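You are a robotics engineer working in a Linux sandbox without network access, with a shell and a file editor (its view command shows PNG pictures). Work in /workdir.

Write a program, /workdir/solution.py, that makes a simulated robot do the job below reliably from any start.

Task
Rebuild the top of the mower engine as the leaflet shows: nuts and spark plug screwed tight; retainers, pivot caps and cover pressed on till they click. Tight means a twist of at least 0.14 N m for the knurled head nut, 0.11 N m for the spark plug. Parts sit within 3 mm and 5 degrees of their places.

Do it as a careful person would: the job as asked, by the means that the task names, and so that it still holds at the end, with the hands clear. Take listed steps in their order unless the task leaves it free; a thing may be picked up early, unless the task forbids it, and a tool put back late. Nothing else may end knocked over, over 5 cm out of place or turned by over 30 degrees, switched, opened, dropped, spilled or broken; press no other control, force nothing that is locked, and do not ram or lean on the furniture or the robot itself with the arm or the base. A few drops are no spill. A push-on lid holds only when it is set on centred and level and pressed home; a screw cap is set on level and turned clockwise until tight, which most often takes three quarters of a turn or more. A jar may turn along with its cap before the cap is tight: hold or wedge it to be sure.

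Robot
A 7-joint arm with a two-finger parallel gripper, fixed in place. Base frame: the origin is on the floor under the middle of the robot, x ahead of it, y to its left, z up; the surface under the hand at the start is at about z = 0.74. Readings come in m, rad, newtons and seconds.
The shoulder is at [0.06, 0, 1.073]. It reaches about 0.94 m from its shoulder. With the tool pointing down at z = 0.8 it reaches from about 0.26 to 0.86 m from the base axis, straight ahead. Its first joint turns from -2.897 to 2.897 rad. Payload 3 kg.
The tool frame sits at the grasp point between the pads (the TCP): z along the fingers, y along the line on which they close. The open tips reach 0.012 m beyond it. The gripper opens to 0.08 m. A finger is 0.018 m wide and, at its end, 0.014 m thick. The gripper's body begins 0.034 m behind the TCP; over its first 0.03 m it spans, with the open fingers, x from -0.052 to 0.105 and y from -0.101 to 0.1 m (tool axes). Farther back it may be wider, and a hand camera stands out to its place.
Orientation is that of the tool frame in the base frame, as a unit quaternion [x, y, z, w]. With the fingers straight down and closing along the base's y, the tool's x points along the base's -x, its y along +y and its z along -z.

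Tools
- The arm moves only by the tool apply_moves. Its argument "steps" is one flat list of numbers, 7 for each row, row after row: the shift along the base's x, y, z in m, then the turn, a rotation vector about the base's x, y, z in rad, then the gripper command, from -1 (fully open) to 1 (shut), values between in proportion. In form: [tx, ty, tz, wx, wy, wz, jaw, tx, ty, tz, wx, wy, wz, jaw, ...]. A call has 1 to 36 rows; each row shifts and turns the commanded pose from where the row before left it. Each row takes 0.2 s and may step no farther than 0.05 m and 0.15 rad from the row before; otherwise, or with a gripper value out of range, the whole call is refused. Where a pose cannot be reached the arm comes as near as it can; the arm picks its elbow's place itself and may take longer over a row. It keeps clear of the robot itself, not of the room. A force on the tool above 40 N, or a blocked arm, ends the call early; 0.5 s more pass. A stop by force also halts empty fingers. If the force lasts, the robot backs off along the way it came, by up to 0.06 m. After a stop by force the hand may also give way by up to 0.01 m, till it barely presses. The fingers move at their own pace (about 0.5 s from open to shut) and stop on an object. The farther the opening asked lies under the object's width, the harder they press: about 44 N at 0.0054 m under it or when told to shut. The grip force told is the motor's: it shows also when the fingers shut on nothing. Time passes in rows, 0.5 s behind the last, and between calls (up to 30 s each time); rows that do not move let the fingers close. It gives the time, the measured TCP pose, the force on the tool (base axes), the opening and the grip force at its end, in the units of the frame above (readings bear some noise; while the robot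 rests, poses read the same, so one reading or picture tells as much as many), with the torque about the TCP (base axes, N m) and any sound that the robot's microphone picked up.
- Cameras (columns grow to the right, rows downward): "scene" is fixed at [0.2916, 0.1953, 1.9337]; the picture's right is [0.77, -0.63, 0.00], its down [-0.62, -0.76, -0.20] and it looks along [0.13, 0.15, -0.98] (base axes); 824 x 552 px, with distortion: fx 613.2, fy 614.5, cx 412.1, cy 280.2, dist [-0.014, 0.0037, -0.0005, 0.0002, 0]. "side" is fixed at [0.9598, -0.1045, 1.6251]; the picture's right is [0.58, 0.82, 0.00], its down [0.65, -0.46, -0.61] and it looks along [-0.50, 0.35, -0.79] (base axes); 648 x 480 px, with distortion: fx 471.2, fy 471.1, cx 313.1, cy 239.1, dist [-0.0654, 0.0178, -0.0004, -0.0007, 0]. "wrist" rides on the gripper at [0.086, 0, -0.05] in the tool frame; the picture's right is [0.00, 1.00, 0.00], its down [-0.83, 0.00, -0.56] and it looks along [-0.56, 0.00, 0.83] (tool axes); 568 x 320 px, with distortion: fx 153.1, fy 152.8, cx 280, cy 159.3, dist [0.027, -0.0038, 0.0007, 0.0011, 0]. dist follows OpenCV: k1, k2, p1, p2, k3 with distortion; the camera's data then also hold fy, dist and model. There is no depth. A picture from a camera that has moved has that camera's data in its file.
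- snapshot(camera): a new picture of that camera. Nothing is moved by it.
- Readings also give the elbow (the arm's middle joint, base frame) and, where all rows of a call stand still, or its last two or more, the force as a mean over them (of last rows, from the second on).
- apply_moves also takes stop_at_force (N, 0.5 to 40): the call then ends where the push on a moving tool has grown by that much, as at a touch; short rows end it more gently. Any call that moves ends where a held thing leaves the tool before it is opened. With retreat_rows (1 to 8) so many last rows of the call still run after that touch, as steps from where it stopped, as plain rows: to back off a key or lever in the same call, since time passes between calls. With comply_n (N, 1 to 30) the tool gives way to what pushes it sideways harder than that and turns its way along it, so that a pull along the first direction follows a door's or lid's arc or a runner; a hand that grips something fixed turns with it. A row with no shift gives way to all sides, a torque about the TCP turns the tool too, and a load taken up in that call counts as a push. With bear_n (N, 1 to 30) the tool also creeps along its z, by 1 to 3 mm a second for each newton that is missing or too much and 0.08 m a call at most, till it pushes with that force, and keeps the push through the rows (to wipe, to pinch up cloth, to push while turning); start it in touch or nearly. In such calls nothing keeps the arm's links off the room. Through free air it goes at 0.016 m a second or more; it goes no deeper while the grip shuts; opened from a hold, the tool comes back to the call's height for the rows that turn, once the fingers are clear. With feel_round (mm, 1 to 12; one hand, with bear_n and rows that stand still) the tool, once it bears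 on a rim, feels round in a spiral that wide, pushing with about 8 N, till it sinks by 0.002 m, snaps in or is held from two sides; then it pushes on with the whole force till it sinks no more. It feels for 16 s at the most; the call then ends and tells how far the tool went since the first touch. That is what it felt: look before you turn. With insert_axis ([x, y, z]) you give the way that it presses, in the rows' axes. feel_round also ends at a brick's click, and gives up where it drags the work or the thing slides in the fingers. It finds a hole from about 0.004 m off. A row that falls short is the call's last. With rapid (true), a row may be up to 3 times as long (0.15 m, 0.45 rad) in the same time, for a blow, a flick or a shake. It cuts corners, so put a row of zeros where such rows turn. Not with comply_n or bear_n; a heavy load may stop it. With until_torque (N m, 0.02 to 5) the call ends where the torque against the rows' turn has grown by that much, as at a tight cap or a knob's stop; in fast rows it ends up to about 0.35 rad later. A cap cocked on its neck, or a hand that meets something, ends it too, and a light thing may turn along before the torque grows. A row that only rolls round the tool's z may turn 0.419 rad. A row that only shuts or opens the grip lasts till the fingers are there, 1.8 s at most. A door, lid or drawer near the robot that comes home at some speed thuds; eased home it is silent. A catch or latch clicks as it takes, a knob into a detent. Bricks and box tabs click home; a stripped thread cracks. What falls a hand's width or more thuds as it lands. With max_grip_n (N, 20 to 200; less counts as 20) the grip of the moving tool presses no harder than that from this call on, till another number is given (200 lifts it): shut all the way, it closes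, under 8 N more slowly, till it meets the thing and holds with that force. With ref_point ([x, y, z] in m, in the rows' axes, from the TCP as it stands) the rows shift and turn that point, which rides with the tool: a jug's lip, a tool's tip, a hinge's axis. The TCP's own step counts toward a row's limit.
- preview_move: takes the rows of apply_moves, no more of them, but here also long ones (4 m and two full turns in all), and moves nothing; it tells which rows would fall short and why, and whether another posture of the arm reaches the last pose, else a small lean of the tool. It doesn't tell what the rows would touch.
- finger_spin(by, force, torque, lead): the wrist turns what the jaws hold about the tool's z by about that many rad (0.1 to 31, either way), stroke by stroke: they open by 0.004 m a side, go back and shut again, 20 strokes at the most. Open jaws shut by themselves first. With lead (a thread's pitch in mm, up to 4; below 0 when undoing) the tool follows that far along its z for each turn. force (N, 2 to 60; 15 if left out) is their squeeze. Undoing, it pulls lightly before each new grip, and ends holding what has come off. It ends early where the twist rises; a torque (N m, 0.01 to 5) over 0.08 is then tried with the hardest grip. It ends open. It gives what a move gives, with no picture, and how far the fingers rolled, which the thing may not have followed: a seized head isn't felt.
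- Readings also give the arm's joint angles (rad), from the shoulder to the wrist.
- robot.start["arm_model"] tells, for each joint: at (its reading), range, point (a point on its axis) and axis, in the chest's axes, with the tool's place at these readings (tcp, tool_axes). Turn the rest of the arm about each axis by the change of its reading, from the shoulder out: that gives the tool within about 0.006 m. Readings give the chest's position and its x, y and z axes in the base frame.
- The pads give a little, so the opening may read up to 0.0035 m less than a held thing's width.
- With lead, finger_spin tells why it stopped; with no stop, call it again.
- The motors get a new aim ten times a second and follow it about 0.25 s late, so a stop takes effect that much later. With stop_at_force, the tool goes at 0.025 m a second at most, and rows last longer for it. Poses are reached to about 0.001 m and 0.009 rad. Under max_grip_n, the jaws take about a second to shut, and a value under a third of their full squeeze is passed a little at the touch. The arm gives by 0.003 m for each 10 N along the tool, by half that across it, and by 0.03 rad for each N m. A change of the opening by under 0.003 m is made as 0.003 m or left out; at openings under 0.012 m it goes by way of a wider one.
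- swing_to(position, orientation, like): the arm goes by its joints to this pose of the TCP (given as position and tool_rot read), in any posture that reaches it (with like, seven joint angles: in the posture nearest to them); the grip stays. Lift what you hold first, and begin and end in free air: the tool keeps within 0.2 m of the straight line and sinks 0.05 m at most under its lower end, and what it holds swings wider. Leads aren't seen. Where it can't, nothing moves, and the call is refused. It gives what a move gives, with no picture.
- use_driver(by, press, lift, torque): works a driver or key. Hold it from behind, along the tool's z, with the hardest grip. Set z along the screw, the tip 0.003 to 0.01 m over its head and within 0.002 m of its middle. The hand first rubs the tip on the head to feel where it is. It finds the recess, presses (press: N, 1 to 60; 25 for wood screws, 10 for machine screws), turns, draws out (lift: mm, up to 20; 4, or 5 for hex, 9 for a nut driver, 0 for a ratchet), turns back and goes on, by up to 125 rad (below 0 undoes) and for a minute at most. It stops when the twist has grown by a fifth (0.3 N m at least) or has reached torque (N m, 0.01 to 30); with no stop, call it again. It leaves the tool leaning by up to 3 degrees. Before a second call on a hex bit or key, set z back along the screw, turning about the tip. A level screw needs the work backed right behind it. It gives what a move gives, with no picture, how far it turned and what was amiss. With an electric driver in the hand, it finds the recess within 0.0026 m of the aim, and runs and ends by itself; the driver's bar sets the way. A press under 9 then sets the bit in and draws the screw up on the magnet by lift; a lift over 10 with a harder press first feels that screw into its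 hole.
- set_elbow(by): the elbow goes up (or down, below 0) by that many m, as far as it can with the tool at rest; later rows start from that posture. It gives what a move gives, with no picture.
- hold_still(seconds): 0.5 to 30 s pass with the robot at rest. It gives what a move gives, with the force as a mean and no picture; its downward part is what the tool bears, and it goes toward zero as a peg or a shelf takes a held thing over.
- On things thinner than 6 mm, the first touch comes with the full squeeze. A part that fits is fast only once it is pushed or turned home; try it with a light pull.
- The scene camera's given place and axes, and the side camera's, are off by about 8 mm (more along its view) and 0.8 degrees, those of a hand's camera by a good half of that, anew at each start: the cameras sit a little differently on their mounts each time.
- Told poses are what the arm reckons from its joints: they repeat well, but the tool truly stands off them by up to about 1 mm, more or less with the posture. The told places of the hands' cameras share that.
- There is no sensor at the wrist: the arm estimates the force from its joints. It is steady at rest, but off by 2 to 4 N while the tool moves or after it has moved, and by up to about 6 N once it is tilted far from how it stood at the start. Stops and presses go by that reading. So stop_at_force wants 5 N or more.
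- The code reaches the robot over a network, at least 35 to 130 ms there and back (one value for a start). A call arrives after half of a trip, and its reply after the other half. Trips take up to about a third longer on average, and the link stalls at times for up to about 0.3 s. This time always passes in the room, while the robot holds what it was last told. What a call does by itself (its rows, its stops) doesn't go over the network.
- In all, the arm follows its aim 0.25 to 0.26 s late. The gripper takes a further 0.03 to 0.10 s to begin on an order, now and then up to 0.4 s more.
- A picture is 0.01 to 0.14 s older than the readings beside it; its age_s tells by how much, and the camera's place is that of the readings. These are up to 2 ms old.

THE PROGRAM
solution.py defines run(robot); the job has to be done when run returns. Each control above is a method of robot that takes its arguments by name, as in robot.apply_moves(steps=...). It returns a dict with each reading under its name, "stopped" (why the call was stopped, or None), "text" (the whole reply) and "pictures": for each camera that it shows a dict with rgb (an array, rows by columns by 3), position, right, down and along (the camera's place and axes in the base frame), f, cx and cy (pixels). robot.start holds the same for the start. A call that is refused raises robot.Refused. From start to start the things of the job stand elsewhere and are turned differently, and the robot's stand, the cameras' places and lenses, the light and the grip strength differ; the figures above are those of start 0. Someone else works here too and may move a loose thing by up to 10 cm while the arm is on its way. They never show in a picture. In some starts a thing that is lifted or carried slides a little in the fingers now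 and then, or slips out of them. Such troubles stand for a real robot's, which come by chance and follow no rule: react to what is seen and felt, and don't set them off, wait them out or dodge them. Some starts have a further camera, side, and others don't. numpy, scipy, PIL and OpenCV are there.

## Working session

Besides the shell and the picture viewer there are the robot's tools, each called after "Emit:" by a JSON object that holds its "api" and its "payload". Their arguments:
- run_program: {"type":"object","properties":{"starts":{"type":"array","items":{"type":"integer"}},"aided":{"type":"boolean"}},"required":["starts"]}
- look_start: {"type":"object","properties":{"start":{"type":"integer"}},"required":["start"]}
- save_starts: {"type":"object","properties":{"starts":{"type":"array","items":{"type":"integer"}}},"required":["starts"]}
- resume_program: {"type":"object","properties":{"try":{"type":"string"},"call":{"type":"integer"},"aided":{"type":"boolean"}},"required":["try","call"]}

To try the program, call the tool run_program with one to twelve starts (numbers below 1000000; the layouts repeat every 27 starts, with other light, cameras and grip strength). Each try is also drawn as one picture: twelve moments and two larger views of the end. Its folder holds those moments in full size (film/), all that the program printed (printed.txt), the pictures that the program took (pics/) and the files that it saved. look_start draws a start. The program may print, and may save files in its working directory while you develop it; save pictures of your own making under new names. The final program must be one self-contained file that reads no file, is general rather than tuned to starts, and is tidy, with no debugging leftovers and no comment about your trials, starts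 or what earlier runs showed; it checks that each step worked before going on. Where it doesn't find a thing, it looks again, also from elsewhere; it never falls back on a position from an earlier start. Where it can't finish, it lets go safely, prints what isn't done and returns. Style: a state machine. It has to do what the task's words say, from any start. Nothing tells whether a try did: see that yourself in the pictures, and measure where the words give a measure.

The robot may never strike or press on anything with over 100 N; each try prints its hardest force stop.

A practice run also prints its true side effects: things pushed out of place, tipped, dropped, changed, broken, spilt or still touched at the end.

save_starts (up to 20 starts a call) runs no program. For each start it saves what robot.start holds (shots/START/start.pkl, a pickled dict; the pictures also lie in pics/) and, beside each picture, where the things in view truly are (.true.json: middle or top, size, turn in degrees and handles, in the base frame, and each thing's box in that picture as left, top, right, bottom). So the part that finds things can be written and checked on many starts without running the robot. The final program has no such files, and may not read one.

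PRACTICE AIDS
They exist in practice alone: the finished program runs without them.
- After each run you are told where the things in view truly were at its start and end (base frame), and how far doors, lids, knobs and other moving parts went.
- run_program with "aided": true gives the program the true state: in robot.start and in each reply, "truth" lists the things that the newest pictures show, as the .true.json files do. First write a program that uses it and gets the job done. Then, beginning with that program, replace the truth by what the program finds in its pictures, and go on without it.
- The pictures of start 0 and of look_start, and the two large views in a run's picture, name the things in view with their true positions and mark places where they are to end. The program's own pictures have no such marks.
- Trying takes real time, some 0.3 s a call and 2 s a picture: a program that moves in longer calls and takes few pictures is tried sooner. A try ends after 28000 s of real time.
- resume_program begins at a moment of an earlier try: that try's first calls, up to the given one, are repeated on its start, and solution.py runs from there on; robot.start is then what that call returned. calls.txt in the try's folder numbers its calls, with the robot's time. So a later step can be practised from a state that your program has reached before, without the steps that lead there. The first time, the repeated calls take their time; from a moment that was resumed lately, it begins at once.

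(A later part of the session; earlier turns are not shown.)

```bash
cd /workdir; cat src/g_arm.py src/h_plan.py
```

```text
# ------------------------------------------------------------------------------------------------
# Moving
# ------------------------------------------------------------------------------------------------

def between(a, b, step, angle):
    """Evenly spaced poses from a (left out) to b, at most step (mm) and angle apart."""
    shift, twist = b.p - a.p, rotvec(b.R @ a.R.T)
    count = int(np.ceil(max(np.linalg.norm(shift) / (step * MM), np.linalg.norm(twist) / angle, 1e-6)))
    return [Pose(a.p + shift * k / count, turn(twist, k / count) @ a.R) for k in range(1, count + 1)]


class Arm:
    """The robot's controls in terms of poses and millimetres, and its latest readings."""

    SHUT = 0.0

    def __init__(self, robot):
        self.robot = robot
        self.chain = Chain(robot.start)
        self.mount = np.zeros(6)
        self.read(robot.start)
        self.aim, self.aim_known = self.pose, False
        self.opening = min(self.gap, 80.0) if robot.start["grip_force"] < 3 else self.SHUT
        self.eye = self.pose.inverse() @ View(robot.snapshot(camera="wrist")["pictures"]["wrist"]).told

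    def read(self, reply):
        self.reply, self.chain.effort = reply, 0
        self.pose = Pose(reply["position"], Rotation.from_quat(reply["tool_rot"]).as_matrix())
        self.joints = np.array(reply["joint angles"])
        self.gap = reply["finger_gap"] / MM
        self.force = np.array(reply.get("mean force", reply["ft_force"]))
        self.twist = reply["wrist_torque"][2]
        self.stopped = reply["stopped"]
        self.snapped = any(word in str(reply.get("heard", "")) for word in ("snap", "click"))

    def send(self, stops, **options):
        """Runs one row for each (pose, opening); False if the robot stopped short."""
        for first in range(0, len(stops), 36):
            steps = []
            for pose, opening in stops[first:first + 36]:
                steps += [*(pose.p - self.aim.p), *rotvec(pose.R @ self.aim.R.T), 1 - opening / 40]
                self.aim, self.opening = pose, opening
            self.read(self.robot.apply_moves(steps=[float(v) for v in steps], **options))
            if self.stopped or "bear_n" in options:
                self.aim, self.aim_known = self.pose, False
            if self.stopped:
                return False
        return True

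    def follow(self, poses, step=40.0, **options):
        """Goes along straight lines through the poses; False if the robot stopped short."""
        rows = [self.aim]
        for pose in poses:
            rows += between(rows[-1], pose, step, 0.14) + [pose]
        return self.send([(pose, self.opening) for pose in rows[1:] + rows[-1:]], **options)

    def glide(self, *poses, step=40.0):
        """Goes through free air."""
        if not self.follow(poses, step):
            raise Trouble("the arm was stopped on its way")
        self.learn()

    def learn(self):
        """Learns from the readings of a free tool where the commanded pose stands."""
        shift, twist = self.pose.p - self.aim.p, rotvec(self.pose.R @ self.aim.R.T)
        if np.linalg.norm(shift) > 20 * MM:
            self.aim = self.pose
            raise Trouble("the arm fell short of its goal")
        gain = 0.4 if self.aim_known and np.linalg.norm(shift) < 2 * MM else 1.0
        self.aim = Pose(self.aim.p + gain * shift, turn(twist, gain) @ self.aim.R)
        self.aim_known = True

    def settle(self, pose, step=40.0):
        """Glides to the pose and corrects what is left."""
        for _ in range(3):
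            self.glide(pose, step=step)
            if (np.linalg.norm(self.pose.p - pose.p) < 0.55 * MM
                    and np.linalg.norm(rotvec(self.pose.R @ pose.R.T)) < 0.009):
                break

    def touch(self, pose, newtons=6.0, careful=100.0):
        """Goes toward the pose, most slowly for the last stretch (mm); True if it met something."""
        left = self.aim.p - pose.p
        near = pose.shifted(left * min(1, careful * MM / (np.linalg.norm(left) + 1e-9)))
        rows = between(self.aim, near, 5, 0.1) + between(near, pose, 2.4, 0.1) + [pose] * 2
        return not self.send([(row, self.opening) for row in rows], stop_at_force=newtons)

    def press(self, newtons, rows=10, **options):
        """Bears on the work along the fingers; True if it was heard to click home."""
        self.send([(self.aim, self.opening)] * rows, bear_n=newtons, **options)
        return self.snapped

    def rolls(self, start, angle, opening):
        """Rows that turn an upright tool about its own axis and let it come to rest."""
        count = int(abs(angle) / 0.4) + 1
        return [(start.spun(angle * min(k, count) / count), opening) for k in range(1, count + 2)]

    def swing(self, pose, joints):
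        try:
            self.read(self.robot.swing_to(
                position=pose.p.tolist(), orientation=Rotation.from_matrix(pose.R).as_quat().tolist(),
                like=joints.tolist()))
        except self.robot.Refused as refusal:
            raise Trouble(f"a swing was refused: {refusal}") from refusal
        self.aim, self.aim_known = self.pose, False
        if self.stopped:
            raise Trouble("a swing was stopped")

    def grip(self, opening, **options):
        self.send([(self.aim, float(np.clip(opening, 0, 80)))], **options)

    def look(self):
        picture = self.robot.snapshot(camera="wrist")["pictures"]["wrist"]
        return View(picture, self.mount, self.pose, self.gap)

    def viewpoint(self, target, yaw, pitch, distance):
        """The tool pose that has the target in the middle of the picture, distance (mm) away."""
        R = pointing(yaw, pitch)
        return Pose(target - R @ self.eye(0, 0, distance), R)


# ------------------------------------------------------------------------------------------------
# Grasps
# ------------------------------------------------------------------------------------------------

@dataclass(eq=False)
class Grasp:
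    tool: Pose          # the tool in the thing's frame before the jaws close ...
    held: Pose          # ... and after they have pulled the thing straight
    width: float
    opening: float
    cost: float = 0.0


@dataclass
class Seat:
    """A place where the jaws can close on a thing, in the frame of its patch on the table."""
    width: float
    tips: float         # height of the finger tips, and the highest that still gives a hold
    highest: float
    yaws: tuple
    ys: tuple = (0,)
    spare: float = 9.0
    skew: float = 0.0   # degrees by which the closing jaws may turn the thing
    cost: float = 0.0

    def grasp(self, kind, y, yaw, pitch, skew=0.0, roll=0.0, aside=0.0, spare=None):
        opening = min(self.width / np.cos(skew) + 18 * abs(np.tan(skew)) + (spare or self.spare), 80)
        along = np.clip(pitch / (6 * DEG), -3.5, 3.5)
        height = max(self.tips, 2 + (9 - abs(along)) * np.sin(abs(pitch))
                     + (opening / 2 + 14 + abs(aside)) * np.sin(abs(roll)))
        if height + self.width / 2 * np.sin(abs(roll)) > self.highest:
            return None
        frame = kind.rest.inverse() @ at(0, y, height)
        held = frame @ at(R=pointing(yaw, pitch)) @ at(-along, 0, -12)
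        tool = (frame @ at(R=pointing(yaw + skew, pitch) @ turn([1, 0, 0], roll))
                @ at(-along, aside, -12))
        return Grasp(tool, held, self.width, opening,
                     self.cost + (abs(pitch) / 2 + abs(skew) / 3 + abs(roll)) / DEG + abs(y - self.ys[0]) / 3)


ANY_YAW, ACROSS, ALONG = tuple(range(0, 360, 15)), (90, 270), (0, 180)
SEATS = {
    HEAD: [Seat(59, 35.5, 40, ACROSS, (1,), 15)],
    COVER: [Seat(66.4, 38, 45, ACROSS, (0,), 14), Seat(18, 58, 63, ANY_YAW, spare=14, skew=8, cost=10)],
    ROCKER: [Seat(16, 2, 7, ACROSS, (0, -12, 12, -23, 23), skew=40),
             Seat(66, 2, 7, ALONG, spare=14, skew=8, cost=10)],
    PLUG: [Seat(13, 3, 8.5, ACROSS, (-10, -20, -30, 33), 11, 35, 10), Seat(23, 3, 8.5, ACROSS, (12,), 9, 30, 10),
           Seat(70, 3, 8.5, ALONG, spare=10, cost=30)],
    ROD: [Seat(6, ROD_LENGTH - 14, ROD_LENGTH, ACROSS, spare=14),
          Seat(6, ROD_LENGTH - 14, ROD_LENGTH, ANY_YAW, spare=14, cost=15)],
    NUT: [Seat(18, 6, 13, ANY_YAW, spare=10, skew=8)],
    SPRING: [Seat(20, 11, 14, ANY_YAW, skew=8)],
    RETAINER: [Seat(20, 2, 5.8, ANY_YAW, skew=8)],
    CAP: [Seat(14.6, 7.5, 12, ANY_YAW, skew=8)],
}


def plain_grasps(kind, seats=None, pitches=(0, -10, 10, -20, 18, -30, -40)):
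    grasps = [seat.grasp(kind, y, yaw * DEG, pitch * DEG) for seat in seats or SEATS[kind]
              for y in seat.ys for yaw in seat.yaws for pitch in pitches]
    return [grasp for grasp in grasps if grasp]


def mounting_grasps(kind):
    """The holds from which a thing can be put in its place."""
    if kind is PLUG:
        tools = [PLUG.rest.inverse() @ at(0, -13, 16.5, pointing(-90 * DEG, -pitch * DEG)) for pitch in (35, 42, 28)]
        return [Grasp(tool, tool, 13, 24, 7 * k) for k, tool in enumerate(tools)]
    if kind is ROD:
        return plain_grasps(kind)
    return plain_grasps(kind, [replace(SEATS[kind][0], ys=SEATS[kind][0].ys[:1])], (0,))


def makeshift_grasps(kind, count=5000):
    """Many skewed, leant and lopsided holds, for moving a thing out of a tight corner."""
    dice, grasps = np.random.default_rng(0), []
    for seat in dice.choice(SEATS[kind], count):
        spare = dice.choice([6.0, seat.spare])
        grasps.append(seat.grasp(kind, dice.choice(seat.ys), dice.choice(seat.yaws) * DEG,
                                 dice.uniform(-50, 26) * DEG, dice.uniform(-1, 1) * seat.skew * DEG,
                                 dice.triangular(-16, 0, 16) * DEG * (kind not in (HEAD, COVER)),
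                                 dice.uniform(-1, 1) * (spare / 2 - 2), spare))
    return [grasp for grasp in grasps if grasp]


def load_balls(thing):
    """Balls that cover a thing, in the frame in which its pose is given."""
    points = []
    for low, high, radius in thing.kind.boxes:
        ticks = [np.unique(np.linspace(a, b, int((b - a) / 16) + 2)) for a, b in zip(low, high)]
        points.append(lattice(*ticks, 0)[:, :3])
        points += [ring(*corner, radius, 6) for corner in lattice(*[t[[0, -1]] for t in ticks[:2]], ticks[2], 0)[:, :3]]
    points = np.unique(np.vstack(points), axis=0)
    return np.c_[thing.pose.points(points) / MM, np.full(len(points), 4.0)]


# ------------------------------------------------------------------------------------------------
# Planning
# ------------------------------------------------------------------------------------------------

@dataclass
class Spot:
    """A tool pose with its posture, and the way from there up to where the arm can swing freely."""
    pose: Pose
    joints: np.ndarray
    way: list
    top_joints: np.ndarray


class Planner:
    """Knows where everything stands and finds ways for the arm that keep clear of it."""

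    HOVER = 50.0
    SWIVELS = (0.0, 0.45, -0.45, 0.8, -0.8)

    def __init__(self, chain, table, things, care=6.0):
        self.chain, self.table, self.things = chain, table, things
        self.care = care    # the room that the hand's body is given; the arm gets twice as much
        foot = Pose(np.r_[chain.shoulder[:2], table])
        self.body = [Solid(foot, *upright(100, -100, 220)), Solid(foot, *upright(130, 220, 420))]

    def rate(self, poses, gap, but=(), load=None, seed=None, swivel=None):
        """The room (mm) to spare at each tool pose, below 0 if there is none, and the postures."""
        solids = solids_of(thing for thing in self.things if thing not in but)
        balls = np.array([hand_balls(one, self.care) for one in np.atleast_1d(gap)])
        if load is not None:
            balls = np.concatenate([balls, load_balls(load)[None]], 1)
        radii = balls[0, :, 3]
        centres = (np.array([pose.p for pose in poses])[:, None]
                   + balls[..., :3] @ np.array([pose.R.T for pose in poses]) * MM)
        spare = room(solids + self.body, centres, radii)
        spare[((centres[..., 2] - self.table) / MM - radii).min(1) < -0.5] = -99
        q, some = np.zeros((len(poses), 7)), np.flatnonzero(spare > -10)
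        if len(some):
            seed = None if seed is None else np.broadcast_to(seed, q.shape)[some]
            q[some], good = self.chain.solve([poses[k] for k in some], swivel, seed)
            centres, radii = self.chain.arm_balls(q[some])
            radii = radii + 2 * self.care
            good &= ((centres[..., 2] - self.table) / MM - radii).min(1) > 0
            spare[some] = np.where(good, np.minimum(spare[some], room(solids, centres, radii)), -99)
        return spare, q

    def passes(self, start, joints, poses, gap, but=(), load=None, margin=0.0):
        """The posture at the end of straight lines through the poses, or None if they are barred."""
        path = [start]
        for pose in poses:
            path += between(path[-1], pose, 12, 0.1)
        rolls = np.cumsum([0] + [rotvec(a.R.T @ b.R)[2] for a, b in zip(path, path[1:])])
        spare, q = self.rate(path, gap, but, load, joints + np.outer(rolls, np.eye(7)[6]))
        smooth = abs(np.diff(q, axis=0)).max() < 0.5
        least = min(max(spare[0], -8) - 0.5, max(spare[-1] - 0.5, 0), margin)
        return q[-1] if smooth and spare[1:].min() >= least else None

    def way_up(self, pose, joints, gap, load=None):
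        """A Spot for the pose, or None if there is no way from it up above everything."""
        balls = np.vstack([hand_balls(gap, self.care)] + ([] if load is None else [load_balls(load)]))
        azimuth, radius = self.chain.azimuth(pose.p), self.chain.radius(pose.p)
        lean = rotvec(pose.R @ pointing(bearing(pose.R)).T)
        tops = []
        for aside, wanted, upright_share in itertools.product(
                (0, 0.25, -0.25), (np.clip(radius, 0.38, 0.7), 0.6, 0.48), (0, 1)):
            R = turn(UP, aside) @ turn(lean, -upright_share) @ pose.R
            height = self.table + (320 - ((balls[:, :3] @ R[2]) - balls[:, 3]).min()) * MM
            tops.append(Pose(np.r_[self.chain.shoulder[:2], max(height, pose.p[2])]
                             + wanted * heading(azimuth + aside), R))
        spare, _ = self.rate(tops, gap, (), load, joints)
        tops = [top for top, free in zip(tops, spare) if free > 0][:8]
        for shift in (0 * UP, 50 * UP, -50 * pose.R[:, 2], 120 * UP, -120 * pose.R[:, 2], 220 * UP):
            first = pose.shifted(shift * MM)
            halfway = self.passes(pose, joints, [first], gap, (), load)
            for top in tops if halfway is not None else ():
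                end = self.passes(first, halfway, [top], gap, (), load)
                if end is not None:
                    return Spot(pose, joints, [first, top], end)
        return None

    def first(self, poses, gap, load=None, suits=None):
        """The Spot of the first of the tool poses that has room and whose posture suits, or None."""
        for swivel in self.SWIVELS:
            spare, q = self.rate(poses, gap, (), load, swivel=swivel)
            for k in np.flatnonzero(spare >= 0)[:24]:
                spot = (suits is None or suits(poses[k], q[k])) and self.way_up(poses[k], q[k], gap, load)
                if spot:
                    return spot
        return None

    def grasps(self, thing, choice, but=()):
        """(grasp, posture) for those of the grasps that have room, the most promising first."""
        for swivel in self.SWIVELS:
            spare, q = self.rate([thing.pose @ grasp.tool for grasp in choice],
                                 [grasp.opening for grasp in choice], (thing, *but), swivel=swivel)
            cost = ([grasp.cost for grasp in choice] + 10 * np.maximum(abs(q[:, 6]) - 2.2, 0)
                    + 30 * np.maximum(1.0 - q[:, 3], 0) - 12 / self.care * np.minimum(spare, 8))
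            yield from [(choice[k], q[k]) for k in np.argsort(cost) if spare[k] >= 0][:10]

    def approach(self, thing, grasp, joints, load=None):
        """The Spot from which the tool goes straight to the grasp and comes back, or None."""
        tool = thing.pose @ grasp.tool
        inward = -heading(self.chain.azimuth(tool.p))
        for back in (-tool.R[:, 2], UP, unit(UP + 0.5 * inward), unit(UP - 0.5 * inward)):
            hover = tool.shifted(back * self.HOVER * MM)
            there = self.passes(tool, joints, [hover], grasp.opening, (thing,))
            if there is not None:
                spot = self.way_up(hover, there, grasp.opening, load)
                if spot:
                    return spot
        return None
```

```bash
cd /workdir; cat src/i_bench.py src/ik_gasket.py
```

```text
# ------------------------------------------------------------------------------------------------
# The bench: what stands where, and how the arm gets about, looks, picks up and puts down
# ------------------------------------------------------------------------------------------------

# Places on the table, in the engine's frame, from above which it is looked over.
SURVEYS = ([(0, 170), (190, 130), (380, 20), (220, -100), (-150, -120), (-380, 0), (-200, 110)],
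           [(-110, 180), (110, 190), (320, 170), (450, -90), (160, 0), (30, -170), (-170, -10),
            (-330, -120), (-400, 140)])
ROD_SLOTS = (0, 55)


class Bench:
    def __init__(self, robot):
        self.arm = Arm(robot)
        self.chain = self.arm.chain
        self.level, self.deck, self.table = TABLE_GUESS, None, None
        self.fixed, self.loose, self.mounted = [], [], []
        self.kept_free = []             # (centres, radii) of balls within which nothing is put down
        self.load = self.grasp = None   # the thing in the hand, in the tool's frame, and its grasp
        self.care = 6.0

    @property
    def things(self):
        return self.fixed + self.loose + self.mounted

    @property
    def planner(self):
        return Planner(self.chain, self.level, self.things, self.care)

    def all_of(self, kind):
        return [thing for thing in self.things if thing.kind is kind]

    def above(self, goal):
        """How far (mm) the tool is above a pose."""
        return (self.arm.pose.p[2] - goal.p[2]) / MM

    def in_the_way(self, solids):
        return any(room(solids, centres, radii).min() < 0 for centres, radii in self.kept_free)

    # Getting about

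    def rise(self):
        """Goes up to where the arm can swing freely."""
        arm = self.arm
        spot = self.planner.way_up(arm.pose, arm.joints, arm.gap, self.load)
        if spot is None:
            arm.touch(arm.pose.shifted(-40 * MM * arm.pose.R[:, 2]), 10)
            spot = self.planner.way_up(arm.pose, arm.joints, arm.gap, self.load)
        if spot is None:
            raise Trouble("there is no free way up")
        arm.glide(*spot.way)

    def travel(self, spot, opening=None):
        arm, way = self.arm, [spot.pose]
        opening = arm.opening if opening is None else opening
        end = None
        if apart(arm.pose.p, spot.pose.p) < 150:
            end = self.planner.passes(arm.pose, arm.joints, way, max(arm.gap, opening), (), self.load, 10)
        if end is None or abs(end - spot.joints).max() > 0.25:
            self.rise()
            arm.swing(spot.way[-1], spot.top_joints)
            way = spot.way[-2::-1] + way
        arm.opening = opening
        arm.glide(*way)

    def view_from(self, poses):
        """A picture from the first of the tool poses that can be reached, or None."""
        spot = self.planner.first(poses, self.arm.gap, self.load)
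        if spot is None:
            return None
        self.travel(spot)
        return self.arm.look()

    def view_of(self, target, distance, pitch=-34, yaws=(0, 180)):
        """A picture of a point from above, or from nearer to the robot if that is out of reach."""
        azimuth = self.chain.azimuth(target)
        return self.view_from([self.arm.viewpoint(target - back * MM * heading(azimuth), azimuth + yaw * DEG,
                                                  pitch * DEG, distance)
                               for back in range(0, 300, 30) for yaw in yaws])

    # Looking

    def locate_block(self):
        """Finds the block, and by its known shape how the camera sits on the hand."""
        arm, deck = self.arm, None
        ahead = self.chain.azimuth(arm.pose.p)
        for aside in (0, -50, 50, -100, 100):
            target = np.r_[self.chain.shoulder[:2], self.level] + 0.52 * heading(ahead + aside * DEG)
            view = self.view_of(target, 520, -30)
            deck = view and find_deck(view, self.level)
            if deck:
                break
        if not deck:
            raise Trouble("the engine block is not in sight")
        self.fixed = [Thing(BLOCK, deck)]
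        azimuth = self.chain.azimuth(deck.p)
        views = [self.view_from([arm.viewpoint(deck(0, 10), azimuth + yaw * DEG, (pitch + more) * DEG, distance)
                                 for more in (0, 10, 20)])
                 for yaw, pitch, distance in ((0, -30, 230), (-90, 0, 190), (180, -10, 190), (90, 0, 190), (0, 0, 165))]
        views = [view for view in views if view]
        deck = self.calibrate(views, deck, FLAT_ANY_HEIGHT)
        tool = Pose(deck(0, 0, 12), pointing(deck.yaw + np.pi))
        spot = self.planner.first([tool.raised(40), tool.spun(np.pi).raised(40)], arm.SHUT)
        if spot is None:
            raise Trouble("the engine block is out of reach")
        self.travel(spot, arm.SHUT)
        arm.settle(spot.pose.raised(-33), 15)
        if not arm.touch(spot.pose.raised(-48), 5):
            raise Trouble("the fingers did not find the engine block")
        note("deck touch", above=self.above(tool), z=arm.pose.p[2] * 1e3 - 12)
        self.deck = self.calibrate(views, deck.raised(self.above(tool)), FLAT)
        self.level = self.deck(z=-DECK)[2]
        arm.glide(spot.pose)

    def calibrate(self, views, deck, freedom):
        """Fits the deck and the camera's offset on its mount to the views; returns the deck."""
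        for reaches in [(11, 8, 6, 4, 3, 2, 1.5)] * 3 + [(2, 1.5)]:
            found = fit(views, deck_drawing, deck, freedom, reaches, calibrate=True)
            deck = found.pose
            for view in views:
                view.mount = found.mount
        note("calibrate", match=found.match, mount=found.mount * 1e3, z=deck.p[2] * 1e3)
        if len(views) < 3 or found.match < 0.7:
            raise Trouble("the engine block could not be measured")
        self.arm.mount, self.fixed = found.mount, [Thing(BLOCK, deck)]
        return deck

    def survey(self):
        """Finds all that is still to be mounted; looks from other places if something is missing."""
        wanted = {kind: kind.count - sum(thing.kind is kind for thing in self.mounted) for kind in LOOSE}
        wanted = {kind: count for kind, count in wanted.items() if count}
        views = []
        for places in SURVEYS:
            views += [self.view_of(self.deck(x, y, -DECK), 410) for x, y in places]
            views = [view for view in views if view]
            if not self.all_of(LEAFLET):
                self.table = Table(views, self.deck, self.chain.shoulder)
                self.fixed += filter(None, [find_leaflet(self.table, self.deck)])
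            self.fixed = [thing for thing in self.fixed if thing.kind is not HOLDER]
            stands = self.all_of(STAND) if GASKET in wanted else []
            known = [thing for thing in self.fixed + self.mounted if thing not in stands]
            found = find_things(views, {HOLDER: 1, **wanted}, known, self.table, self.deck.p, 720)
            self.fixed += [thing for thing in found if thing.kind is HOLDER]
            self.loose = [thing for thing in found if thing.kind is not HOLDER]
            taken = sum(thing.kind is ROD for thing in self.mounted)
            for holder in self.all_of(HOLDER):
                rods = [Thing(ROD, holder.pose.moved(x, 0, 5)) for x in ROD_SLOTS]
                rods.sort(key=lambda rod: -fit(nearest_views(views, rod.pose(z=80), [], 3), ROD.drawing,
                                               rod.pose, ROUND, (3, 2, 1.5)).match)
                self.loose += rods[:ROD.count - taken]
            if not self.all_of(STAND):
                self.fixed += [Thing(STAND, gasket.pose) for gasket in self.all_of(GASKET)]
            if all(len(self.all_of(kind)) == kind.count for kind in (LEAFLET, ROD, *LOOSE)):
                return

    def view_near(self, thing):
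        """A picture from where the hand is, without the other things."""
        others = [other for other in self.loose if other is not thing and other.kind is not ROD]
        return self.arm.look().without(solids_of(others))

    def sight(self, thing):
        """Measures a loose thing from where the hand is; False if it is not where it was."""
        view = self.view_near(thing)
        if thing.kind is ROD:
            found = fit([view], ROD.drawing, thing.pose, (0.002, 0.002, 0, 0.04, 0.04, 0), (8, 6, 4, 3, 2, 1.5))
            found.pose = Pose(found.pose(z=ROD_LENGTH) - ROD_LENGTH * MM * UP, thing.pose.R)
            share = 1.0
        else:
            found = pinpoint(view, thing)
            share = colour_share(view, Thing(thing.kind, found.pose))
        note("sight", thing.kind.name, match=found.match, seen=found.seen, share=share, moved=apart(found.pose.p, thing.pose.p))
        if found.match < 0.45 or share < 0.35:
            return False
        thing.pose = found.pose
        return True

    def search(self, thing):
        """Looks from higher up for a thing that has been moved."""
        view = self.view_of(thing.patch.p, 330)
        known = [other for other in self.things if other is not thing]
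        found = view and find_things([view], {thing.kind: 1}, known, self.table, thing.patch.p, 220)
        if not found:
            raise Trouble(f"the {thing.kind.name} is not where it was")
        thing.pose = found[0].pose

    # Picking up and putting down

    def plan_pick(self, thing, choice, usable=None, planner=None):
        """(grasp, spot above it) for the best of the grasps that can be made and used, or None."""
        planner = planner or self.planner
        for grasp, joints in planner.grasps(thing, choice):
            if usable is None or usable(grasp):
                spot = planner.approach(thing, grasp, joints, Thing(thing.kind, grasp.held.inverse()))
                if spot:
                    return grasp, spot
        return None

    def pick(self, thing, choice, usable=None):
        """Picks the thing up with one of the grasps; False if none of them can be made."""
        arm, name = self.arm, thing.kind.name
        for _ in range(5):
            plan = self.plan_pick(thing, choice, usable)
            if plan is None:
                return False
            grasp, spot = plan
            planned = thing.pose @ grasp.tool
            self.travel(spot, grasp.opening)
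            if not self.sight(thing):
                self.search(thing)
                continue
            tool = thing.pose @ grasp.tool
            spare, _ = self.planner.rate([tool], grasp.opening, (thing,), seed=arm.joints)
            if apart(tool.p, planned.p) < 7 and abs(wrap(bearing(tool.R) - bearing(planned.R))) < 0.2 and spare[0] > -1:
                break
        else:
            raise Trouble(f"the {name} keeps moving")
        back = spot.pose.p - planned.p
        arm.settle(tool.shifted(0.6 * back))
        if arm.touch(tool, 8, 7):
            if self.above(tool) > 3:
                raise Trouble(f"the fingers met something on their way to the {name}")
            tool = tool.raised(self.above(tool) + 1)
        arm.settle(tool)
        miss = (thing.pose @ grasp.tool).local(arm.pose.p) * [1, 0, 1]
        arm.grip(arm.SHUT)
        note("grip", name, gap=arm.gap, force=arm.reply["grip_force"], miss=miss, cost=grasp.cost)
        if not -3.5 < arm.gap - grasp.width < 3:
            raise Trouble(f"the fingers did not close on the {name} as they should")
        self.loose.remove(thing)
        self.hold(thing.kind, grasp, grasp.held.inverse().shifted(-miss * MM))
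        arm.glide(tool.shifted(back), step=15)
        if thing.kind is ROD:
            arm.glide(arm.aim.raised(10))
        return True

    def hold(self, kind, grasp, pose):
        self.load, self.grasp = Thing(kind, pose), grasp

    def let_go(self, opening):
        """Opens the fingers; returns the thing that they held, as it now stands."""
        thing = Thing(self.load.kind, self.arm.pose @ self.load.pose)
        self.load = self.grasp = None
        self.arm.grip(opening)
        return thing

    def free_places(self, kind):
        """Poses on the table with room all round for the kind, the best first."""
        points = self.table.sheet.points[::5, ::5].reshape(-1, 3)
        size, radius = max(kind.half), self.chain.radius(points)
        points = points[(self.table.margin(points) > 45 + size) & (radius > 0.36) & (radius < 0.76)]
        solids = solids_of(self.things)
        low, high = (room(solids, (points + height * MM * UP)[:, None], np.zeros(1), enough)
                     for height, enough in ((5, size + 55.0), (90, 130.0)))
        merit = (low + high / 2 - 200 * np.maximum(abs(self.chain.radius(points) - 0.56) - 0.1, 0)
                 - 10 * np.linalg.norm(points - self.arm.pose.p, axis=1))
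        best = (points[k] for k in np.argsort(-merit) if low[k] > size + 20
                and not self.in_the_way([Solid(Pose(points[k]), *upright(1.5 * size + 10, 0, 2 * size + 15))]))
        for point in itertools.islice(best, 0, 60, 3):
            yield [Pose.flat(*point, self.chain.azimuth(point) + yaw * DEG) @ kind.rest for yaw in range(0, 360, 30)]

    def put_down(self, handy):
        """Sets the load down on the table at a place from which it is handy to take again."""
        arm, kind, held = self.arm, self.load.kind, self.load.pose.inverse()
        grasp = replace(self.grasp, tool=held, held=held)
        for poses in self.free_places(kind):
            planner = self.planner
            spare, joints = planner.rate([pose @ held for pose in poses], grasp.opening, swivel=0.0)
            for k in np.argsort(abs(joints[:, 4:]).sum(1)):
                thing = Thing(kind, poses[k])
                spot = spare[k] >= 0 and handy(thing) and planner.approach(thing, grasp, joints[k], self.load)
                if spot:
                    self.travel(spot)
                    tool = thing.pose @ held
                    arm.settle(tool.raised(16))
                    arm.touch(tool.raised(-1), 5, 8)
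                    self.let_go(grasp.opening)
                    self.loose.append(thing)
                    arm.glide(arm.aim.shifted(spot.pose.p - tool.p), step=15)
                    return thing
        raise Trouble(f"there is no room to put the {kind.name} down")


# ------------------------------------------------------------------------------------------------
# Taking the gasket. It is wider than the jaws and lies on two rails, so it is tipped up with one
# finger, its far edge caught behind the far rail, until it can be pinched by its faces.
# ------------------------------------------------------------------------------------------------

SCOOP = 52 * DEG        # how steeply the fingers point down when they scoop
SLANTS = np.array([0, 15, 30]) * DEG
RAIL_GAP = 56.0         # of the fingers when they come at a rail, one of them pushing the gasket


def scooping(stand, lean, slant, gap=80.0):
    """The tool that has the gasket's near edge on its lower pad when the gasket leans this much.

    slant swings the wrist toward the robot.
    """
    R = (stand.R @ turn([np.sin(lean), 0, np.cos(lean)], slant) @ turn([0, 1, 0], SCOOP - 90 * DEG)
         @ pointing(90 * DEG))
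    edge = stand(30 - 119 * np.cos(lean), 10, 119 * np.sin(lean) - 8.3)
    pad = [9 * np.sign(slant) * (1 - (lean / SCOOP) ** 2), -np.sign(R[2, 1]) * gap / 2, 0]
    return Pose(edge - R @ pad * MM, R)


def scoop_path(stand, slant):
    """The way of the open hand down beside the gasket, under its edge and up."""
    path = [scooping(stand, lean * DEG, slant) for lean in (6.7, *range(8, 54, 2))]
    beside = path[0].shifted(stand.R @ [-22, 0, 1.6] * MM)
    return [beside.raised(45), beside] + path


def slide_path(way, hold):
    """The way of the hand down before the stand, onto a rail's end and on with the stand."""
    before = way[0].moved(y=-28) @ hold
    return [before.raised(50), before] + [pose @ hold for pose in way]


class Scooper(Bench):
    def __init__(self, robot):
        super().__init__(robot)
        self.stand_moves = []   # (way, hold) for each time that the stand has been slid

    def start_of(self, path, gap, planner=None):
        """The Spot from which the hand can run along a path at the gasket's stand, or None."""
        planner = planner or self.planner
        but = self.all_of(GASKET) + self.all_of(STAND)
        return planner.first(path[:1], gap, suits=lambda pose, joints: joints[3] > 0.85 and planner.passes(
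            pose, joints, path[1:], gap, but) is not None)

    def plan_scoop(self, stand):
        """(way, hold, slant): how to slide the stand, if at all, so that the scoop can be made."""
        planner = Planner(self.chain, self.level, self.fixed)
        solids = solids_of(thing for thing in self.fixed if thing is not stand)
        for slant in SLANTS:
            if self.start_of(scoop_path(stand.pose, slant), 80, planner):
                return [], None, slant
        for angle, pull, aside in itertools.product(range(0, 100, 20), (50, 90), (0, 30, -30)):
            there = stand.pose.moved(aside, -pull)
            way = [stand.pose] + [there.spun(a * DEG, there(0, 10)) for a in range(0, angle + 1, 10)]
            rim = np.array([pose.points(slab(-60, 60, -40, 91, -10, 0, 10)) for pose in way[1:]])
            if room(solids, rim, np.zeros(1)).min() < 8 or not self.start_of(scoop_path(way[-1], 0), 80, planner):
                continue
            for x, pitch in itertools.product((-35, 35), (0, 12)):
                hold = at(x, -38, -11.3, pointing(90 * DEG, pitch * DEG)) @ at(z=-12)
                if self.start_of(slide_path(way, hold), RAIL_GAP, planner):
                    return way, hold, 0.0
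        raise Trouble("the gasket cannot be scooped up")

    def scoop_room(self, stand, way, hold, slant):
        """(centres, radii) of balls that cover what the hand, the arm and the gasket will sweep."""
        paths = [(scoop_path((way or [stand.pose])[-1], slant), 80)]
        sweeps = []
        if way:
            paths.append((slide_path(way, hold), RAIL_GAP))
            rim = lattice(np.linspace(-55, 55, 5), np.linspace(-45, 85, 6), (-8,), 12)
            sweeps.append((np.array([pose.points(rim[:, :3]) for pose in way]), rim[:, 3]))
        for path, gap in paths:
            balls = hand_balls(gap, 6)
            centres, radii = self.chain.arm_balls(self.chain.solve(path, 0.0)[0])
            sweeps += [(np.array([pose.points(balls[:, :3]) for pose in path]), balls[:, 3] + 4),
                       (centres, radii + 14)]
        return sweeps

    def slide_stand(self, way, hold):
        """Takes the stand by the near end of a rail and slides it over the table."""
        arm, (stand,) = self.arm, self.all_of(STAND)
        path = slide_path(way, hold)
        spot = self.start_of(path, RAIL_GAP)
        if spot is None:
            raise Trouble("there is no room to slide the gasket's stand")
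        self.travel(spot, RAIL_GAP)
        arm.settle(path[1].raised(16))
        if arm.touch(path[1], 8, 5) or arm.touch(way[0].moved(y=2) @ hold, 10):
            raise Trouble("the fingers met something on their way to the gasket's stand")
        arm.glide(path[2])
        arm.grip(arm.SHUT)
        note("rail", gap=arm.gap)
        if not 6 < arm.gap < 13:
            raise Trouble("the fingers did not close on the stand's rail")
        if not arm.follow(path[3:], 8):
            raise Trouble("the gasket's stand met something")
        stand.pose = way[-1]
        arm.grip(24)
        arm.glide(way[-1].moved(y=-5) @ hold, way[-1].moved(y=-5, z=50) @ hold, step=15)

    def return_stand(self):
        while self.stand_moves:
            way, hold = self.stand_moves.pop()
            self.slide_stand(way[::-1], at(y=10) @ hold)

    def measure_gasket(self, gasket, stand):
        """Looks how the gasket lies on its stand, and where that stands."""
        azimuth = self.chain.azimuth(stand.pose.p)
        view = self.view_from(
            [Pose(stand.pose(-15, 10, 85), pointing(stand.pose.yaw + 90 * DEG))]
            + [Pose(stand.pose(-15, 10, 95) - back * MM * heading(azimuth), pointing(azimuth)) for back in (0, 30, 60)])
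        if view is None:
            raise Trouble("the gasket is out of reach")
        if stand.pose is gasket.pose:
            seen = self.sight(gasket)
            if not seen:
                self.search(gasket)
            stand.pose = gasket.pose
            return seen
        for thing, freedom in ((gasket, FREE), (stand, FLAT)):
            poses = [thing.pose.level().moved(x, y, 0, yaw * DEG) for x in np.arange(-21, 22, 1.5)
                     for y in np.arange(-12, 13, 2) for yaw in range(-9, 10, 3)]
            rows = thing.kind.drawing(thing.pose.local(view.camera.p))
            found = fit([view], thing.kind.drawing, poses[np.argmax(contrast(view, poses, rows, thing.kind.colour))], freedom)
            note("measure", thing.kind.name, match=found.match, seen=found.seen, at=thing.pose.local(found.pose.p), turn=rotvec(thing.pose.R.T @ found.pose.R) / DEG)
            if found.match > 0.5:
                thing.pose = found.pose
            elif thing is gasket:
                raise Trouble("the gasket is not where it was")
            view = view.without(gasket.solids)
            view.paint(view.open, gasket.pose.points(ring(0, 0, 0, 31.5)), 1.0)
        return True

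    def drag_gasket(self, gasket, stand):
        """Strokes the gasket along its stand till its far edge is clear of the far rail."""
        arm = self.arm
        for _ in range(8):
            if not self.measure_gasket(gasket, stand):
                continue
            left = np.array([-34.5, 0, 0]) - stand.pose.local(gasket.pose.p) * [1, 1, 0]
            note("offset", left=left, yaw=wrap(gasket.pose.yaw - stand.pose.yaw) / DEG)
            if abs(left[0]) < 3 and abs(left[1]) < 7:
                return
            stroke = 1.5 * left * min(1, 33 / np.linalg.norm(left))
            end = Pose(stand.pose(-30, 10, 12), pointing(stand.pose.yaw + 90 * DEG))
            start = end.shifted(stand.pose.R @ -stroke * MM)
            spot = self.start_of([start.raised(30), start, end], arm.SHUT)
            if spot is None:
                raise Trouble("the gasket is out of reach")
            self.travel(spot, arm.SHUT)
            arm.settle(start.raised(7))
            if not arm.touch(start.raised(-4), 5):
                raise Trouble("the fingers did not find the gasket")
            note("gasket touch", above=self.above(end))
            arm.follow([arm.aim.raised(-0.8), end.raised(self.above(end) - 0.8)], 3)
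            gasket.pose = gasket.pose.shifted(stand.pose.R @ stroke * 0.6 * MM)
            arm.glide(arm.aim.raised(15))
        raise Trouble("the gasket does not slide on its stand")

    def take_gasket(self, gasket):
        arm, (stand,) = self.arm, self.all_of(STAND)
        self.drag_gasket(gasket, stand)
        middle = stand.pose.moved(0, stand.pose.local(gasket.pose.p)[1])
        for slant in SLANTS:
            path = scoop_path(middle, slant)
            spot = self.start_of(path, 80)
            if spot:
                break
        else:
            raise Trouble("there is no room to scoop the gasket up")
        self.travel(spot, 80)
        arm.settle(path[1], 10)
        if arm.touch(path[2], 7) or not arm.send([(pose, 80.0) for pose in path[3:] + path[-1:]]):
            raise Trouble("the finger did not get under the gasket")
        view = arm.look()
        found = max((fit([view], gasket_drawing, middle @ at(x, 0, -8.3, turn([0, 1, 0], lean * DEG)) @ at(-60, 0, 1.5),
                         FREE, (5, 4, 3, 2, 1.5, 1.5)) for x in (30, 33, 36, 39) for lean in (53, 51, 49)),
                    key=lambda found: found.match)
        seen = arm.pose.inverse() @ found.pose
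        note("leaning", slant=slant / DEG, match=found.match, seen=found.seen, edge=seen(-60, 10) / MM, turn=rotvec(middle.R.T @ found.pose.R) / DEG, foot=middle.local(found.pose(60, 10)))
        if found.match < 0.5:
            arm.send([(pose, 80.0) for pose in path[:0:-1]])
            raise Trouble("the gasket did not tip up")
        arm.send([(scooping(middle, SCOOP, slant, gap), gap) for gap in range(72, 0, -8)])
        arm.grip(arm.SHUT)
        note("pinch", gap=arm.gap)
        if arm.gap < 0.3:
            raise Trouble("the fingers did not close on the gasket")
        straighten = turn(np.cross(seen.R[:, 2], [0, np.sign(seen.R[1, 2]), 0]), 1)
        pose = Pose(seen(-60, 10) * [1, 0, 1], straighten @ seen.R).moved(60, -10, 0.75)
        self.loose.remove(gasket)
        self.hold(GASKET, Grasp(pose.inverse(), pose.inverse(), 1.5, 10), pose)
        arm.glide(arm.aim.raised(40), step=10)
```

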